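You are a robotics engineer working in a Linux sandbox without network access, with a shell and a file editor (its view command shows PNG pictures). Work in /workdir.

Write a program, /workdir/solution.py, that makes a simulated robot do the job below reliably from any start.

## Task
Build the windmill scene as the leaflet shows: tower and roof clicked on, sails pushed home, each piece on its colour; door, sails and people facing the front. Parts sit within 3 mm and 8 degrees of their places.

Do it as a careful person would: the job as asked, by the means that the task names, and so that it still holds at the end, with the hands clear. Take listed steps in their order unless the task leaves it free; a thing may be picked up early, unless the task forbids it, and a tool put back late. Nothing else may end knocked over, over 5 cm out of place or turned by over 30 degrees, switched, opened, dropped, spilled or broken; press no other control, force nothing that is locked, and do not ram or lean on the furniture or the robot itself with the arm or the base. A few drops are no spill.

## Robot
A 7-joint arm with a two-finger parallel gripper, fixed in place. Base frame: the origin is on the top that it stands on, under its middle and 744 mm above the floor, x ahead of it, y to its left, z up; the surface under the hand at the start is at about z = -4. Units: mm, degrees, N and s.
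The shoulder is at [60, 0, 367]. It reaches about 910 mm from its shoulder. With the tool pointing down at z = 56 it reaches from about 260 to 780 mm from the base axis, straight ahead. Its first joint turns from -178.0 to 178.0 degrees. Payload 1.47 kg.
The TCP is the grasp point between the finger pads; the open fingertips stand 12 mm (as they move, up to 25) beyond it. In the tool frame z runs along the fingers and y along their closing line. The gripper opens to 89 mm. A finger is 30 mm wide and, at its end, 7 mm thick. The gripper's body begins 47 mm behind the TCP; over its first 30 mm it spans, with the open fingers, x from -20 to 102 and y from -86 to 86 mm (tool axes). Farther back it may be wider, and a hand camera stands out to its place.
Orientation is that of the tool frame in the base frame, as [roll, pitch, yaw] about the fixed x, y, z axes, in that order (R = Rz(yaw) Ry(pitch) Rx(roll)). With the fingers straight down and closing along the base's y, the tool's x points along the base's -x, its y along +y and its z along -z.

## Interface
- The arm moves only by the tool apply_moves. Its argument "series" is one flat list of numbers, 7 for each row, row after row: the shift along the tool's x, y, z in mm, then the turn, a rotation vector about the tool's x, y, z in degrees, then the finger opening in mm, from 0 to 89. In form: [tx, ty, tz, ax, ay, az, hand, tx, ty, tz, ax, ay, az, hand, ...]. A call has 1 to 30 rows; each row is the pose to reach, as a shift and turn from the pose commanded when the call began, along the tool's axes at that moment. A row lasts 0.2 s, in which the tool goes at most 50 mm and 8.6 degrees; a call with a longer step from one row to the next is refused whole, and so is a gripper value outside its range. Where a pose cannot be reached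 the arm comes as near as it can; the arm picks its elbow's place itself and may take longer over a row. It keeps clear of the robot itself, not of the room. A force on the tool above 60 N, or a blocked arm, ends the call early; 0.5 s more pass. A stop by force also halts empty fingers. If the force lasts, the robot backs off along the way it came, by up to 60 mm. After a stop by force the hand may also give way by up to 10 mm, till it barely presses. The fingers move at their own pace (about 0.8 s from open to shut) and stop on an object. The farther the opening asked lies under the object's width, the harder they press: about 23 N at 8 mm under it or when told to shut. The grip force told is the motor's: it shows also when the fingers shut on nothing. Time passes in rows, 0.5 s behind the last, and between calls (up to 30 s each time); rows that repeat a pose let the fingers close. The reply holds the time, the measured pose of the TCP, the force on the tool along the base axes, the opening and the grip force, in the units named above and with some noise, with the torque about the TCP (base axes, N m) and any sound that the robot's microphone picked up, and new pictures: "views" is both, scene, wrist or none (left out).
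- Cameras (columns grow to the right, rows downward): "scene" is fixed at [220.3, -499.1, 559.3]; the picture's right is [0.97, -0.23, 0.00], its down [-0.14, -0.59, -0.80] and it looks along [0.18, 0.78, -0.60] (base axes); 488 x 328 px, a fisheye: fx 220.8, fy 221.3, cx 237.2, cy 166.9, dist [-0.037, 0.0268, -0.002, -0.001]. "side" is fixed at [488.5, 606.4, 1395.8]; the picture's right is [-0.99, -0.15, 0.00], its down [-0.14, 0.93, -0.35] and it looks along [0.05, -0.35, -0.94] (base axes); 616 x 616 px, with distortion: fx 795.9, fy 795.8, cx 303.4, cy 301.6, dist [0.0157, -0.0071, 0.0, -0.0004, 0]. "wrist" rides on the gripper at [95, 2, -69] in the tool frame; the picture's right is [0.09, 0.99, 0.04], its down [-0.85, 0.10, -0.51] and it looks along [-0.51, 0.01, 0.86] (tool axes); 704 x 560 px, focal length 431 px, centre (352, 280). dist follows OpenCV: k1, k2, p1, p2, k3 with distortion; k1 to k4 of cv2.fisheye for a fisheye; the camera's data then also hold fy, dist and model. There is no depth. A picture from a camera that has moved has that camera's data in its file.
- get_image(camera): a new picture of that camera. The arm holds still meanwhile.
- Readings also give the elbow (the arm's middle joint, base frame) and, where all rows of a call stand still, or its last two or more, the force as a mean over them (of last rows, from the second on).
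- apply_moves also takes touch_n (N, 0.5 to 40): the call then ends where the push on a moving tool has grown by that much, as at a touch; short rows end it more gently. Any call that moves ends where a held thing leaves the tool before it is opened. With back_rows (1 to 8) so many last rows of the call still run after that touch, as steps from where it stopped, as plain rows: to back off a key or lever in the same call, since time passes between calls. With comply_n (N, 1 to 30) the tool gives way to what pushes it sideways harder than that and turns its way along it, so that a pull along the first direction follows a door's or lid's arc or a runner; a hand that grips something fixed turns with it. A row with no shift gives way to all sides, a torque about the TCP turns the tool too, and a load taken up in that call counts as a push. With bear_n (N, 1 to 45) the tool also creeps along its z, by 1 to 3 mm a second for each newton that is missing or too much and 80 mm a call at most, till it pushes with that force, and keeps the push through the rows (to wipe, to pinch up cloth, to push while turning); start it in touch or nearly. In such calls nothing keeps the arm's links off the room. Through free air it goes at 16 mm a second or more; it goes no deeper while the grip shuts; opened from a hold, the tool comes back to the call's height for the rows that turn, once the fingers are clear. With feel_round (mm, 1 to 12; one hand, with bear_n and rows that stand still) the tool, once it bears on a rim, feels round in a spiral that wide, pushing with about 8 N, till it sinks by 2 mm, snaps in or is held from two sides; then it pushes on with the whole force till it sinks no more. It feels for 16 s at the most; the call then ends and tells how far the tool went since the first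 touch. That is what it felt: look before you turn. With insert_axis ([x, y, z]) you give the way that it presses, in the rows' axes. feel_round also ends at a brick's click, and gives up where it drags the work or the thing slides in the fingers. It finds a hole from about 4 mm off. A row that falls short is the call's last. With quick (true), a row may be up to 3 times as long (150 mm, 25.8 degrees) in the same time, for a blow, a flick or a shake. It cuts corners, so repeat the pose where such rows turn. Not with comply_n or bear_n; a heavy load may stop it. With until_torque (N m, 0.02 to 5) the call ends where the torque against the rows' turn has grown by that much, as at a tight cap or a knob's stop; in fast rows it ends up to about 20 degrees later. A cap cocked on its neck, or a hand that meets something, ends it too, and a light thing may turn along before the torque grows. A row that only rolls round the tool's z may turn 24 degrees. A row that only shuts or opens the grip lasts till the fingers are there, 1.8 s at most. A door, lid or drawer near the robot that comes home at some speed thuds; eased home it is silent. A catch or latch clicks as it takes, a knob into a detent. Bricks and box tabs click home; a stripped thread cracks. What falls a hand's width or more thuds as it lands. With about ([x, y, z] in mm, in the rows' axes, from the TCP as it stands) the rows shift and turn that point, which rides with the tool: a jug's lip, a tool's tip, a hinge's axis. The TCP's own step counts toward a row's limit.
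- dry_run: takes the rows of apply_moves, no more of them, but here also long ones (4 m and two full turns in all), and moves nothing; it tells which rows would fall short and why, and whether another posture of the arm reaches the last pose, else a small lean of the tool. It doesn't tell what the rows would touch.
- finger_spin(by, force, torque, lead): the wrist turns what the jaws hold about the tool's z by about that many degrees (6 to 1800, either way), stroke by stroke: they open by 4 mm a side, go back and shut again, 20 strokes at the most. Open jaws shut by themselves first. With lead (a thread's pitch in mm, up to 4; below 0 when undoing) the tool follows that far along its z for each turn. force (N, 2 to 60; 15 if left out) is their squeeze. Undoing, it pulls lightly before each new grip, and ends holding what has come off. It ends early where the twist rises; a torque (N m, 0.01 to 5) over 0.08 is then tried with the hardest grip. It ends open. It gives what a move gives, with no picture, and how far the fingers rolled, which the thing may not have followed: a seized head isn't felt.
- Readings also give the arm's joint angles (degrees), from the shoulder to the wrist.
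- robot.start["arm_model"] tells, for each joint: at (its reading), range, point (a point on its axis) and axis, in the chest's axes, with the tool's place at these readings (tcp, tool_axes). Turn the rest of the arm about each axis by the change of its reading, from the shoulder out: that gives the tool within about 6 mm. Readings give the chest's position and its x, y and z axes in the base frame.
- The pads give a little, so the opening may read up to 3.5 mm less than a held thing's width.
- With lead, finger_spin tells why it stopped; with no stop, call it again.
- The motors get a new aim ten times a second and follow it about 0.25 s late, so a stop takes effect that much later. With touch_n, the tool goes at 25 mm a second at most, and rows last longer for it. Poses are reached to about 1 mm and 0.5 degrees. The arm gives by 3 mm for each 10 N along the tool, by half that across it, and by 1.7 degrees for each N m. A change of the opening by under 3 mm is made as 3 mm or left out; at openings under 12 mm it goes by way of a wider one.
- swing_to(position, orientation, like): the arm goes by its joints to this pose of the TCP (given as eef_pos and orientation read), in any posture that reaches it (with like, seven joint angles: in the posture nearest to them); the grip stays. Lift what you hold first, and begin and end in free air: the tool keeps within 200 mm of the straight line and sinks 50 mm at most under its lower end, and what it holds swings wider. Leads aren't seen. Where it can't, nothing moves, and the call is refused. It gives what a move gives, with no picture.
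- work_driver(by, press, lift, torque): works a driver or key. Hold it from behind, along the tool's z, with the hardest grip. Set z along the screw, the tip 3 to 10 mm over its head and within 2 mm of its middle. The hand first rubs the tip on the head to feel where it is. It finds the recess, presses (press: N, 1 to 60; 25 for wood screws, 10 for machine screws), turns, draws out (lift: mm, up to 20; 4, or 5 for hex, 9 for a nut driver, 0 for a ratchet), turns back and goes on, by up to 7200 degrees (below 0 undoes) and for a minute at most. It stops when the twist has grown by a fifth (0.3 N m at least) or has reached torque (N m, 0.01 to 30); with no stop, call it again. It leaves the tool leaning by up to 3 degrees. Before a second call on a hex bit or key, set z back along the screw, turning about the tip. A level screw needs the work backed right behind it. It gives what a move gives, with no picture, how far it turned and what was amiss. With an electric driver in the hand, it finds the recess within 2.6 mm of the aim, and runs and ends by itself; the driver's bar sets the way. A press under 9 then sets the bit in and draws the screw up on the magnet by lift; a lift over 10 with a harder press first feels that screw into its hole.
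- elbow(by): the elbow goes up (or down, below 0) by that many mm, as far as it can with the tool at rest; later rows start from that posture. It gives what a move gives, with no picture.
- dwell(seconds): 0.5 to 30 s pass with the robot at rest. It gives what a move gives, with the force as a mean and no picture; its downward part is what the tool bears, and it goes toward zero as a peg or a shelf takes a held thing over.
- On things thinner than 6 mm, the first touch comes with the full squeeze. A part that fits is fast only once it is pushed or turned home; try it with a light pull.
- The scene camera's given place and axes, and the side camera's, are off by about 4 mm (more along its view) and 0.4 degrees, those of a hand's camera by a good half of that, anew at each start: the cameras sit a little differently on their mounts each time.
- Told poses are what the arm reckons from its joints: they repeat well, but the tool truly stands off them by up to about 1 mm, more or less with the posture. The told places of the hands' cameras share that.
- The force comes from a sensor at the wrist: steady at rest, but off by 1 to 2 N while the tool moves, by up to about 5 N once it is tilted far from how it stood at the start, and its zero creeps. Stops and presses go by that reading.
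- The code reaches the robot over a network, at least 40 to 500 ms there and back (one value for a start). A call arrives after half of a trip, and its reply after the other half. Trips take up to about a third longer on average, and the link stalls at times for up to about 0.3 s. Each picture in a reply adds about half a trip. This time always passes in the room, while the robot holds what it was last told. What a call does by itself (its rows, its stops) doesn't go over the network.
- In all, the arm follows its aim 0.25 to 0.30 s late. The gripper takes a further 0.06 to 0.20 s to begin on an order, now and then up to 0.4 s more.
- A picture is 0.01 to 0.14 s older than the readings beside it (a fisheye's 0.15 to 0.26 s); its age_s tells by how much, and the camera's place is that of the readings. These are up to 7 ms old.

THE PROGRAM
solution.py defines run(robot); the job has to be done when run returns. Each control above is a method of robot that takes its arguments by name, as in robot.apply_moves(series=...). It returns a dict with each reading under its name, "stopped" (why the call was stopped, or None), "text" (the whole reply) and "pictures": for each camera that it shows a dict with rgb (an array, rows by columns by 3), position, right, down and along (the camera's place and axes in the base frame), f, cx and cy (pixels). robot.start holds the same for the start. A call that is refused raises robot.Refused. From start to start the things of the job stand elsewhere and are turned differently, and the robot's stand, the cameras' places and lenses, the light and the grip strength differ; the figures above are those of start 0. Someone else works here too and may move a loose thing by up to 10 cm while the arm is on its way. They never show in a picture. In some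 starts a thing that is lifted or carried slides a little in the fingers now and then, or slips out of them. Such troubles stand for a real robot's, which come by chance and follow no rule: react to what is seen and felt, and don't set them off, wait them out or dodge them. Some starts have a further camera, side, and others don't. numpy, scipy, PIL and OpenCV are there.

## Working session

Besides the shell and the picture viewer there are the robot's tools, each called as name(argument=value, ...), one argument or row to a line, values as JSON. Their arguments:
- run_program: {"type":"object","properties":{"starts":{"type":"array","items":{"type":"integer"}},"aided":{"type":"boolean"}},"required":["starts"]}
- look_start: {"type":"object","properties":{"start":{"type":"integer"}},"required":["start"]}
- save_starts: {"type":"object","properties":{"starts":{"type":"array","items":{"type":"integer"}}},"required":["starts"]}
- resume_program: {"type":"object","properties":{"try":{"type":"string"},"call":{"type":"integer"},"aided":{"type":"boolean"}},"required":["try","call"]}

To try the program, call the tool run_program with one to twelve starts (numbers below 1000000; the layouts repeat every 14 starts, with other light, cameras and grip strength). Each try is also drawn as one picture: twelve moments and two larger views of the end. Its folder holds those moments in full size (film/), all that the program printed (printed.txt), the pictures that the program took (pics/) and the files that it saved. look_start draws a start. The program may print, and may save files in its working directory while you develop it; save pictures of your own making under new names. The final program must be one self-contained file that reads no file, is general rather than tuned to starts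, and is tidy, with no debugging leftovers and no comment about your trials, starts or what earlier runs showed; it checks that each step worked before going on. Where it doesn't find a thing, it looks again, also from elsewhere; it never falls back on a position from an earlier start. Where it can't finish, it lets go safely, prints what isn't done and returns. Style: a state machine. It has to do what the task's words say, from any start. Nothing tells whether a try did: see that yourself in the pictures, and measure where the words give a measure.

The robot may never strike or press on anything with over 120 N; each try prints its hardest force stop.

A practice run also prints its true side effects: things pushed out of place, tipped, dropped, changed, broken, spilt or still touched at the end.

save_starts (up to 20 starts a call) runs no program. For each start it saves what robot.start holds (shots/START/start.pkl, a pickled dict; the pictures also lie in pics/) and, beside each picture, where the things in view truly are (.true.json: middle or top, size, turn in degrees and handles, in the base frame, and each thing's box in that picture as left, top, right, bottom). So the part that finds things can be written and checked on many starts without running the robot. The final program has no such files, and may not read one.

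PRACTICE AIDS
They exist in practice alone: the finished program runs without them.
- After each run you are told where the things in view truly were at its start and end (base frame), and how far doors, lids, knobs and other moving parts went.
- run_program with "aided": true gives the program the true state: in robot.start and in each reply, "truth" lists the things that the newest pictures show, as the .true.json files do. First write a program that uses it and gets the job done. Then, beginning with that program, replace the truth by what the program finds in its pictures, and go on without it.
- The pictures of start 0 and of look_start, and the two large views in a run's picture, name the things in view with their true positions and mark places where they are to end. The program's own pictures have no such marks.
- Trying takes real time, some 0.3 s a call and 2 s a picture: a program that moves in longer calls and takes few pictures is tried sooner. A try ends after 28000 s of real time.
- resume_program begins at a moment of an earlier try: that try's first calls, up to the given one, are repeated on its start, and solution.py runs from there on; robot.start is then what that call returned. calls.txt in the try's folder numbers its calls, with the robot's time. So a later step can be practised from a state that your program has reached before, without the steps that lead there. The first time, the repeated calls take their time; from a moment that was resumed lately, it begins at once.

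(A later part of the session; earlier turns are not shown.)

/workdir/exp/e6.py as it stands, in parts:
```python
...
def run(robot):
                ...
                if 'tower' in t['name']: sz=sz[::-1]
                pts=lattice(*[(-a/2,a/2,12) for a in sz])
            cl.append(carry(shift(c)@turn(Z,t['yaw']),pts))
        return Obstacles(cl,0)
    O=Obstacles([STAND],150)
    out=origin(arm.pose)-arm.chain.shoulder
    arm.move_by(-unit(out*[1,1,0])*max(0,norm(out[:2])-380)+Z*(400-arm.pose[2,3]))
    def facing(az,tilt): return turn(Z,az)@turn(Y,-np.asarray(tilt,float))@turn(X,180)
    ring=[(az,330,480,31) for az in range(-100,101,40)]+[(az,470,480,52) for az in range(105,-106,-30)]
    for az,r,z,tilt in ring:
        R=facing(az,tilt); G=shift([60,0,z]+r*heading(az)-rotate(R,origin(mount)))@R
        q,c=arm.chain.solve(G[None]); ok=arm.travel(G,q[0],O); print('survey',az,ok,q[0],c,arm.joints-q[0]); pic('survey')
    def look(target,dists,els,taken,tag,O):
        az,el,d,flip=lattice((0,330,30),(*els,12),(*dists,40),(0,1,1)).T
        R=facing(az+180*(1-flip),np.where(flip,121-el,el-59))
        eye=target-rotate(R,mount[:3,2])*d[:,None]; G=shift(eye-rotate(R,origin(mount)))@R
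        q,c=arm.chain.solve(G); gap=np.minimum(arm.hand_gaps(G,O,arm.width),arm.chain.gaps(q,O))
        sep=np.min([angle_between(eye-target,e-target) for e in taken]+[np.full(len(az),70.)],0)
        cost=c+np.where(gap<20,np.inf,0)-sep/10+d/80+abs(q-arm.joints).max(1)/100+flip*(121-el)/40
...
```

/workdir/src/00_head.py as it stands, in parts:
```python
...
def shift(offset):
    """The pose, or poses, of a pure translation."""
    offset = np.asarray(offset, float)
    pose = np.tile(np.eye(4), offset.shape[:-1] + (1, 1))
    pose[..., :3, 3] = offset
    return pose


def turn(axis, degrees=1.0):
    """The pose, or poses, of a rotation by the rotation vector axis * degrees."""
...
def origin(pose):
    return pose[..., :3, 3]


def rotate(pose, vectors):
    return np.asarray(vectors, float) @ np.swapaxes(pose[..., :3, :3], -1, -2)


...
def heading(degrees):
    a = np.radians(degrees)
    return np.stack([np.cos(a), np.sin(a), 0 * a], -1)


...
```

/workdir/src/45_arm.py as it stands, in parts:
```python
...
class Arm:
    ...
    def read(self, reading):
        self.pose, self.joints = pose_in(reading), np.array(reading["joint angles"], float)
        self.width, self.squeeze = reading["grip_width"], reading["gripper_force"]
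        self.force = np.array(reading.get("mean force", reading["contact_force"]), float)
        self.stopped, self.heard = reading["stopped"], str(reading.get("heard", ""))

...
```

run_program(
  starts=[14,15,16,17],
  aided=true,
)

```text
start 14: the program ran to its end; ended at 211 s after 149 calls; force stops 0; side effects: none; picture: runs/013_start14/film.png
truly, at the start (base frame, mm): plaster hill middle [598.0, 98.0, 9.0], turned -137.0 degrees; sail cross middle [844.0, 283.0, 44.0], turned 41.0 degrees; clay cypress middle [428.0, -306.0, 57.0], turned -134.0 degrees; clay cypress middle [387.0, -175.0, 57.0], turned -144.0 degrees; brown shepherd figure middle [601.0, -93.0, 35.0], turned 136.0 degrees; red drummer figure middle [171.0, -75.0, 35.0], turned -166.0 degrees; clay well middle [402.0, 190.0, 13.0], turned 133.0 degrees; clay sack middle [432.0, -157.0, 21.0], turned 162.0 degrees; white miller figure middle [444.0, -77.0, 35.0], turned -90.0 degrees; purple lavender seller figure middle [504.0, 199.0, 35.0], turned 127.0 degrees; blue water carrier figure middle [450.0, 278.0, 35.0], turned 103.0 degrees; mill tower middle [573.0, 320.0, 27.0], turned -135.0 degrees; mill roof middle [507.0, 424.0, 34.0], turned 27.0 degrees
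truly, at the end (base frame, mm): plaster hill middle [598.0, 98.0, 9.0], turned -137.0 degrees; sail cross middle [844.0, 283.0, 44.0], turned 41.0 degrees; clay cypress middle [428.0, -306.0, 57.0], turned -134.0 degrees; clay cypress middle [387.0, -175.0, 57.0], turned -144.0 degrees; brown shepherd figure middle [601.0, -93.0, 35.0], turned 136.0 degrees; red drummer figure middle [171.0, -75.0, 35.0], turned -166.0 degrees; clay well middle [402.0, 190.0, 13.0], turned 133.0 degrees; clay sack middle [432.0, -157.0, 21.0], turned 162.0 degrees; white miller figure middle [444.0, -77.0, 35.0], turned -90.0 degrees; purple lavender seller figure middle [504.0, 199.0, 35.0], turned 127.0 degrees; blue water carrier figure middle [450.0, 278.0, 35.0], turned 103.0 degrees; mill tower middle [573.0, 320.0, 27.0], turned -135.0 degrees; mill roof middle [507.0, 424.0, 34.0], turned 27.0 degrees; sail holder middle [844.0, 283.0, 21.0], turned -119.0 degrees; red cotton reel middle [877.0, 492.0, 17.0], turned -143.0 degrees; green cotton reel middle [926.0, 535.0, 17.0], turned 178.0 degrees

start 15: the program ran to its end; ended at 219 s after 145 calls; force stops 0; side effects: none; picture: runs/013_start15/film.png
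truly, at the start (base frame, mm): plaster hill middle [381.0, 226.0, 6.0], turned -23.0 degrees; sail cross middle [855.0, 177.0, 28.0], turned -26.0 degrees; clay cypress middle [208.0, -233.0, 47.0], turned -119.0 degrees; clay cypress middle [219.0, 62.0, 47.0], turned -137.0 degrees; brown shepherd figure middle [524.0, 44.0, 28.0], turned -129.0 degrees; red drummer figure middle [243.0, -127.0, 28.0], turned -108.0 degrees; clay well middle [393.0, -145.0, 9.0], turned -161.0 degrees; clay sack middle [197.0, -74.0, 16.0], turned -126.0 degrees; white miller figure middle [483.0, -289.0, 28.0], turned 166.0 degrees; purple lavender seller figure middle [302.0, -137.0, 28.0], turned 111.0 degrees; blue water carrier figure middle [296.0, 53.0, 28.0], turned -48.0 degrees; mill tower middle [567.0, 352.0, 21.0], turned -171.0 degrees; mill roof middle [544.0, 502.0, 27.0], turned -94.0 degrees; leaflet middle [655.0, -91.0, 131.0], turned -137.0 degrees
truly, at the end (base frame, mm): plaster hill middle [381.0, 226.0, 6.0], turned -23.0 degrees; sail cross middle [855.0, 177.0, 28.0], turned -26.0 degrees; clay cypress middle [208.0, -233.0, 47.0], turned -119.0 degrees; clay cypress middle [219.0, 62.0, 47.0], turned -137.0 degrees; brown shepherd figure middle [524.0, 44.0, 28.0], turned -129.0 degrees; red drummer figure middle [243.0, -127.0, 28.0], turned -108.0 degrees; clay well middle [393.0, -145.0, 9.0], turned -161.0 degrees; clay sack middle [197.0, -74.0, 16.0], turned -126.0 degrees; white miller figure middle [483.0, -289.0, 28.0], turned 166.0 degrees; purple lavender seller figure middle [302.0, -137.0, 28.0], turned 111.0 degrees; blue water carrier figure middle [296.0, 53.0, 28.0], turned -48.0 degrees; mill tower middle [567.0, 352.0, 21.0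], turned -171.0 degrees; mill roof middle [544.0, 502.0, 27.0], turned -94.0 degrees; red cotton reel middle [728.0, 466.0, 17.0], turned -124.0 degrees; green cotton reel middle [811.0, 553.0, 17.0], turned -99.0 degrees; purple cotton reel middle [818.0, 421.0, 17.0], turned -126.0 degrees

start 16: the program ran to its end; ended at 185 s after 139 calls; force stops 0; side effects: none; picture: runs/013_start16/film.png
truly, at the start (base frame, mm): plaster hill middle [549.0, -268.0, 5.0], turned 93.0 degrees; sail cross middle [732.0, -418.0, 35.0], turned -107.0 degrees; clay cypress middle [180.0, -331.0, 46.0], turned 178.0 degrees; clay cypress middle [105.0, -252.0, 46.0], turned -139.0 degrees; brown shepherd figure middle [122.0, -336.0, 27.0], turned 43.0 degrees; red drummer figure middle [-12.0, -493.0, 27.0], turned 27.0 degrees; clay well middle [127.0, -407.0, 8.0], turned -1.0 degrees; clay sack middle [394.0, -107.0, 15.0], turned 28.0 degrees; white miller figure middle [-4.0, -348.0, 27.0], turned 78.0 degrees; purple lavender seller figure middle [358.0, -320.0, 27.0], turned 98.0 degrees; blue water carrier figure middle [48.0, -292.0, 27.0], turned 103.0 degrees; mill tower middle [733.0, -253.0, 20.0], turned 83.0 degrees; mill roof middle [724.0, -66.0, 26.0], turned -118.0 degrees; leaflet middle [328.0, -562.0, 132.0], turned -178.0 degrees
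truly, at the end (base frame, mm): plaster hill middle [549.0, -268.0, 5.0], turned 93.0 degrees; sail cross middle [732.0, -418.0, 35.0], turned -107.0 degrees; clay cypress middle [180.0, -331.0, 46.0], turned 178.0 degrees; clay cypress middle [105.0, -252.0, 46.0], turned -139.0 degrees; brown shepherd figure middle [122.0, -336.0, 27.0], turned 43.0 degrees; red drummer figure middle [-12.0, -493.0, 27.0], turned 27.0 degrees; clay well middle [127.0, -407.0, 8.0], turned -1.0 degrees; clay sack middle [394.0, -107.0, 15.0], turned 28.0 degrees; white miller figure middle [-4.0, -348.0, 27.0], turned 78.0 degrees; purple lavender seller figure middle [358.0, -320.0, 27.0], turned 98.0 degrees; blue water carrier figure middle [48.0, -292.0, 27.0], turned 103.0 degrees; mill tower middle [733.0, -253.0, 20.0], turned 83.0 degrees; mill roof middle [724.0, -66.0, 26.0], turned -118.0 degrees; red cotton reel middle [913.0, -190.0, 13.0], turned 148.0 degrees; purple cotton reel middle [866.0, -269.0, 13.0], turned -121.0 degrees; green cotton reel middle [983.0, -213.0, 13.0], turned -180.0 degrees

start 17: the program ran to its end; ended at 205 s after 151 calls; force stops 0; side effects: none; picture: runs/013_start17/film.png
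truly, at the start (base frame, mm): plaster hill middle [564.0, 73.0, 4.0], turned -143.0 degrees; sail cross middle [802.0, 278.0, 24.0], turned 105.0 degrees; clay cypress middle [377.0, -133.0, 51.0], turned -142.0 degrees; clay cypress middle [510.0, -290.0, 51.0], turned -100.0 degrees; brown shepherd figure middle [299.0, -256.0, 29.0], turned 165.0 degrees; red drummer figure middle [362.0, -259.0, 29.0], turned -161.0 degrees; clay well middle [425.0, -123.0, 7.0], turned -56.0 degrees; clay sack middle [509.0, -133.0, 16.0], turned -34.0 degrees; white miller figure middle [312.0, 46.0, 29.0], turned -95.0 degrees; purple lavender seller figure middle [258.0, -168.0, 29.0], turned -92.0 degrees; blue water carrier figure middle [212.0, -6.0, 29.0], turned 57.0 degrees; mill tower middle [500.0, 270.0, 21.0], turned 16.0 degrees; mill roof middle [677.0, 380.0, 28.0], turned 82.0 degrees; leaflet middle [724.0, -136.0, 129.0], turned -139.0 degrees
truly, at the end (base frame, mm): plaster hill middle [564.0, 73.0, 4.0], turned -143.0 degrees; sail cross middle [802.0, 278.0, 24.0], turned 105.0 degrees; clay cypress middle [377.0, -133.0, 51.0], turned -142.0 degrees; clay cypress middle [510.0, -290.0, 51.0], turned -100.0 degrees; brown shepherd figure middle [299.0, -256.0, 29.0], turned 165.0 degrees; red drummer figure middle [362.0, -259.0, 29.0], turned -161.0 degrees; clay well middle [425.0, -123.0, 7.0], turned -56.0 degrees; clay sack middle [509.0, -133.0, 16.0], turned -34.0 degrees; white miller figure middle [312.0, 46.0, 29.0], turned -95.0 degrees; purple lavender seller figure middle [258.0, -168.0, 29.0], turned -92.0 degrees; blue water carrier figure middle [212.0, -6.0, 29.0], turned 57.0 degrees; mill tower middle [500.0, 270.0, 21.0],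 turned 16.0 degrees; mill roof middle [677.0, 380.0, 28.0], turned 82.0 degrees; sail holder middle [838.0, 209.0, 16.0], turned -117.0 degrees; red cotton reel middle [869.0, 443.0, 14.0], turned -102.0 degrees; steel thimble middle [909.0, 314.0, 4.0], turned -114.0 degrees
```

```bash
cd /workdir; for d in runs/013*; do echo $d; head -1 $d/log.txt; tail -1 $d/log.txt; grep -h "SETBACK\|NOLOOK\|False" $d/log.txt; done; cat runs/013_start14/log.txt; du -sh runs/013*
```

```text
runs/013_start14
1799101249.2802327
done 124.98803424835205 6.127438823
survey -60 False [-61.4 -69.5  -0.4 167.9   0.6  50.6  -1.9] [0.4] [-38.5  -0.1  -1.3   0.2  -1.9  -0.2   1.5]
survey -20 False [-21.4 -69.5  -0.4 167.9   0.6  50.6  -1.9] [0.4] [-78.5  -0.1  -1.3   0.2  -1.9  -0.2   1.5]
survey 105 False [106.8 -22.   -2.5 159.9   0.8  -9.9  -1.9] [0.6] [ -9.4 -47.7   3.3   8.2   1.5  60.5  -1.2]
survey 75 False [ 76.8 -22.   -2.5 159.9   0.8  -9.9  -1.9] [0.6] [ 20.6 -47.7   3.3   8.2   1.5  60.5  -1.2]
runs/013_start15
1799101250.8283002
done 127.36433911323547 5.308563232
survey -60 False [-59.8 -67.8   0.1 166.3  -0.1  50.4   0.4] [0.3] [-38.6  -0.1  -1.1   0.1  -1.8  -0.    1.3]
survey -20 False [-19.7 -67.8   0.1 166.4  -0.1  50.5   0.4] [0.3] [-78.7  -0.1  -1.1   0.   -1.8  -0.1   1.3]
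survey 105 False [104.5 -22.7   0.7 158.8  -0.3  -8.1   0.6] [0.5] [ -4.8 -45.   -0.1   7.5   0.8  58.5  -0.5]
survey 75 False [ 74.5 -22.8   0.7 158.8  -0.3  -8.1   0.6] [0.5] [ 25.2 -44.9  -0.1   7.5   0.8  58.5  -0.5]
survey 45 False [ 44.5 -22.8   0.6 158.9  -0.3  -8.    0.6] [0.5] [ 55.2 -44.9  -0.    7.4   0.8  58.4  -0.5]
runs/013_start16
1799101244.4158723
done 118.92042446136475 5.218377977
survey -60 False [-59.3 -69.2   0.2 166.8  -0.3  51.4   1. ] [0.4] [-38.5  -0.1  -1.5   0.1  -2.1  -0.    1.4]
survey -20 False [-19.3 -69.2   0.2 166.8  -0.3  51.4   1. ] [0.4] [-78.5  -0.1  -1.5   0.1  -2.1  -0.    1.4]
survey 105 False [104.1 -23.4   1.3 159.7  -0.5  -8.3   1.1] [0.5] [ -4.7 -45.5   0.    6.9   1.9  59.7  -1.5]
survey 75 False [ 74.  -23.4   1.3 159.7  -0.6  -8.3   1.1] [0.5] [ 25.4 -45.5  -0.    6.9   2.   59.7  -1.5]
survey 45 False [ 44.  -23.4   1.3 159.7  -0.6  -8.3   1.1] [0.5] [ 55.4 -45.5  -0.    6.9   2.   59.7  -1.5]
runs/013_start17
1799101248.012589
done 124.53856110572815 6.575217884
survey -60 False [-61.4 -68.1  -0.4 166.2   0.6  51.   -2. ] [0.3] [-38.3   0.1  -1.1  -0.2  -2.    0.1   1.8]
survey -20 False [-21.4 -68.2  -0.4 166.2   0.6  51.1  -2. ] [0.3] [-78.3   0.2  -1.1  -0.2  -2.    0.    1.8]
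survey 105 False [106.5 -23.5  -2.2 159.2   1.   -7.7  -2.1] [0.5] [ -9.2 -44.9   3.1   7.1   1.4  58.6  -1.1]
survey 75 False [ 76.6 -23.5  -2.3 159.2   1.   -7.7  -2.1] [0.5] [ 20.7 -44.9   3.2   7.1   1.4  58.6  -1.1]
survey 45 False [ 46.6 -23.5  -2.3 159.2   1.1  -7.7  -2.2] [0.5] [ 50.7 -44.9   3.2   7.1   1.3  58.6  -1. ]
1799101249.2802327
survey -100 True [-101.3  -69.5   -0.4  167.9    0.6   50.6   -1.8] [0.4] [ 1.4 -0.1 -1.3  0.2 -1.9 -0.2  1.4]
survey -60 False [-61.4 -69.5  -0.4 167.9   0.6  50.6  -1.9] [0.4] [-38.5  -0.1  -1.3   0.2  -1.9  -0.2   1.5]
survey -20 False [-21.4 -69.5  -0.4 167.9   0.6  50.6  -1.9] [0.4] [-78.5  -0.1  -1.3   0.2  -1.9  -0.2   1.5]
survey 20 True [ 18.6 -69.5  -0.4 167.9   0.6  50.6  -1.9] [0.4] [-0.1 -0.1  0.1  0.1  0.4 -0.  -0.3]
survey 60 True [ 58.6 -69.5  -0.4 167.9   0.6  50.6  -1.9] [0.4] [-0.7  0.2  0.8 -0.2  0.9  0.1 -0.3]
survey 100 True [ 98.7 -69.5  -0.4 167.9   0.6  50.6  -1.8] [0.4] [-1.3 -0.2  1.2  0.2  1.7 -0.  -1.3]
survey 105 False [106.8 -22.   -2.5 159.9   0.8  -9.9  -1.9] [0.6] [ -9.4 -47.7   3.3   8.2   1.5  60.5  -1.2]
survey 75 False [ 76.8 -22.   -2.5 159.9   0.8  -9.9  -1.9] [0.6] [ 20.6 -47.7   3.3   8.2   1.5  60.5  -1.2]
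survey 45 True [ 46.8 -22.   -2.5 159.9   0.8  -9.9  -1.9] [0.6] [-0.7 -0.1  0.5  0.  -1.4  0.1  1.3]
survey 15 True [ 16.8 -22.   -2.5 159.8   0.8  -9.9  -1.9] [0.6] [ 0.6 -0.1 -0.5  0.1  0.8  0.2 -0.7]
survey -15 True [-13.2 -22.   -2.5 159.8   0.8  -9.9  -1.9] [0.6] [ 1.  -0.2 -0.4  0.1  3.1 -0.  -2.6]
survey -45 True [-43.2 -22.   -2.5 159.8   0.8  -9.9  -1.9] [0.6] [ 1.5  0.2  0.2 -0.   5.9 -0.3 -4.7]
survey -75 True [-73.2 -22.   -2.5 159.8   0.8  -9.9  -1.9] [0.6] [ 1.4 -0.1  0.9  0.1  8.6 -0.1 -6.9]
survey -105 True [-103.2  -22.    -2.5  159.8    0.8   -9.9   -1.8] [0.6] [ 1.9  0.1  1.1 -0.1 11.2 -0.1 -8.9]
hill 270.0 84.0 260.0 0.0 [  -7.1   28.4    8.9  109.7   29.6   45.8 -110.7] [-1.1  0.3  1.5 -0.  -0.8 -0.4  0.2] [ 0.6  2.4 -0.4] 39
hill 90.0 35.0 280.0 0.0 [-18.6  32.2   8.9 108.8  26.1  47.2  59.8] [ 1.1 -0.1 -1.2  0.   1.1  0.1 -0.8] [-0.2  0.8  0.1] 43
hill 150.0 47.0 280.0 0.0 [ 0.6 49.   2.  71.9  5.2 69.3 29.9] [ 0.1  0.1 -0.1 -0.1  0.1  0.1 -0.2] [ 0.1 -0.2 -0.4] 45
hill 210.0 59.0 170.0 0.0 [  9.9  37.3  -0.  108.7  -0.   34.  -20.1] [-0.5  0.1  0.5 -0.2 -0.2  0.3  0.1] [-0.1 -0.5  0.1] 48
hill 270.0 47.0 170.0 0.0 [ 20.7  40.2  -6.  103.8 -12.   40.1 -64.5] [ 0.4  0.1 -0.5 -0.1  0.8 -0.1 -0.4] [0.9 0.2 0.7] 50
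sail cross 0.0 35.0 230.0 0.0 [  28.1   57.5   -6.3   69.1   -9.2   32.  -147.4] [-1.5  0.2  2.1 -0.6 -2.2  0.6  1. ] [0.6 0.3 0.3] 54
sail cross 60.0 59.0 230.0 1.0 [ -14.9   68.7   36.5   71.1   55.4   27.1 -115.4] [-1.1  0.8  2.   0.1 -2.9 -0.8  1.2] [0.2 0.5 0.6] 58
clay cypress 210.0 59.0 190.0 0.0 [-38.5  20.   -0.  124.3  -0.   35.8 -68.4] [ 1.6 -0.2 -1.6  0.1  1.1  0.  -0.7] [-0.2  0.2  0.6] 62
clay cypress 90.0 35.0 190.0 0.0 [-54.2  36.2   4.3  99.3  14.   64.1  31.5] [ 0.3 -0.1 -0.3 -0.1  0.2  0.2 -0.3] [-0.  -0.4  0.8] 64
clay cypress 120.0 35.0 190.0 0.0 [-38.9  23.4   2.1 119.8   9.8  59.4  16.5] [-0.7 -0.   0.8  0.1 -0.3 -0.2  0.5] [ 0.1 -0.5 -0.1] 67
clay cypress 210.0 35.0 190.0 0.0 [-11.2  19.3  -3.8 127.1 -19.6  52.7 -30.4] [-0.   0.1  0.1 -0.1 -0.1  0.1  0.4] [ 0.7 -0.3  0.1] 70
brown shepherd figure 210.0 59.0 190.0 0.0 [ -9.3  33.8  -0.  106.   -0.   40.2 -39.3] [-0.5 -0.1  0.5 -0.  -0.2  0.3 -0.1] [-0.1 -0.5  0.8] 74
brown shepherd figure 60.0 35.0 190.0 0.0 [-33.3  31.1  13.1 117.1  32.3  33.3  70.5] [ 1.4 -0.  -1.4 -0.3  1.1  0.5 -0.8] [ 0.3 -0.3  0.6] 77
red drummer figure 150.0 35.0 190.0 0.0 [-33.5  -5.1   0.1 165.7  -2.   43.4  -1.7] [ 1.1 -0.  -1.1 -0.1 -0.1  0.1  0.2] [0.  0.  0.3] 80
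red drummer figure 60.0 35.0 270.0 0.0 [-84.8 -20.3  -3.1 169.3  14.7  52.5  21.3] [ 1.9 -0.3 -2.2  0.2 -0.9 -0.3  1. ] [-0.2  0.1 -0.1] 82
clay well 120.0 35.0 190.0 0.0 [  4.1  20.3   9.2 137.7  36.   35.1  40.9] [ 0.6 -0.  -0.6 -0.2  0.4  0.2 -0.3] [ 0.5 -0.3  0.2] 86
clay well 210.0 47.0 190.0 0.0 [ 28.6  23.6  -0.1 127.3  -0.4  41.2  -1.2] [-0.5  0.   0.6 -0.1 -0.6  0.1  0.6] [-0.1 -0.  -0.3] 88
clay sack 180.0 35.0 190.0 0.0 [-15.9  34.4  -2.2 108.9  -6.9  59.9 -13.3] [ 0.4 -0.2 -0.4  0.3  0.2 -0.3 -0.1] [ 0.1 -0.3  0.2] 92
clay sack 270.0 35.0 190.0 0.0 [  0.6  16.1 -10.2 143.5 -53.2  26.5 -49.8] [-2.8 -0.1  2.7 -0.1 -0.9  0.7  0.5] [ 0.  -0.4  0.2] 95
white miller figure 270.0 35.0 190.0 0.0 [ 11.6  14.6  -7.5 141.6 -42.9  33.5 -47.6] [-1.7  0.   1.6 -0.2 -0.5  0.4  0.3] [ 0.2 -0.1  0.2] 97
white miller figure 180.0 35.0 190.0 0.0 [ -8.1  31.6  -1.  110.6  -3.6  61.6  -6.7] [ 0.5 -0.1 -0.6  0.1  0.6 -0.1 -0.4] [-0.3 -0.   0.4] 100
purple lavender seller figure 180.0 47.0 190.0 0.0 [ 19.3  33.3   1.5 105.9   4.3  52.2  17.6] [-0.2 -0.1  0.3  0.2 -0.2 -0.2  0.4] [-0.1  0.4  0.3] 104
purple lavender seller figure 90.0 35.0 190.0 0.0 [  0.4  22.   12.6 131.8  42.9  28.2  63.5] [ 0.5  0.1 -0.6 -0.3  0.2  0.5  0. ] [ 0.7 -0.1  0.4] 106
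blue water carrier figure 120.0 35.0 190.0 0.0 [ 12.3  25.8   9.8 124.   32.1  38.9  54.6] [ 0.   0.1  0.1  0.  -0.1 -0.2  0.3] [-0.2  0.1 -0.1] 109
blue water carrier figure 210.0 35.0 190.0 0.0 [33.4 46.2  0.5 84.8  1.3 73.   3.2] [-0.6  0.1  0.8 -0.3 -0.6  0.3  0.4] [0.1 0.1 0.4] 112
mill tower 210.0 59.0 190.0 0.0 [31.4 43.8  0.  89.8  0.  46.4  1.4] [-0.5 -0.1  0.7  0.1 -0.8 -0.2  0.5] [0.2 0.3 0.5] 115
mill tower 90.0 35.0 190.0 0.0 [  8.5  37.   16.1 110.9  28.9  27.3  85.6] [ 0.5  0.1 -0.6 -0.4 -0.1  0.6  0.1] [0.5 0.6 0.8] 118
mill roof 120.0 35.0 190.0 0.0 [23.  42.9 11.3 96.1 24.1 43.5 73.3] [ 0.3  0.1 -0.4 -0.3  0.4  0.4 -0.2] [0.5 0.3 0.8] 121
mill roof 240.0 59.0 190.0 0.0 [ 43.4  45.4   0.   85.7   0.   49.  -16.6] [-0.9 -0.1  1.2  0.1 -1.2 -0.2  1. ] [0.5 0.1 0.5] 124
done 124.98803424835205 6.127438823
50M	runs/013_start14
44M	runs/013_start15
47M	runs/013_start16
54M	runs/013_start17
```

```bash
cd /workdir && python - <<'E'
s=open('exp/e6.py').read()
s=s.replace("ring=[(az,330,480,31) for az in range(-100,101,40)]+[(az,470,480,52) for az in range(105,-106,-30)]","ring=[(az,400,10,0) for az in range(-100,101,40)]+[(az,470,0,150) for az in range(95,-116,-30)]")
s=s.replace("for az,r,z,tilt in ring:","for az,r,tilt,spin in ring:").replace("R=facing(az,tilt); G=shift([60,0,z]+r*heading(az)-rotate(R,origin(mount)))@R","G=shift([60,0,380]+r*heading(az))@facing(az,tilt)@turn(Z,spin)")
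open('exp/e6.py','w').write(s)
E
cat src/00_head.py src/40_body.py src/45_arm.py exp/e6.py > solution.py; (for i in $(seq 60); do free -m | sed -n 2p; sleep 10; done > tmp/mem.txt 2>&1 &)
```

```text
(no output)
```

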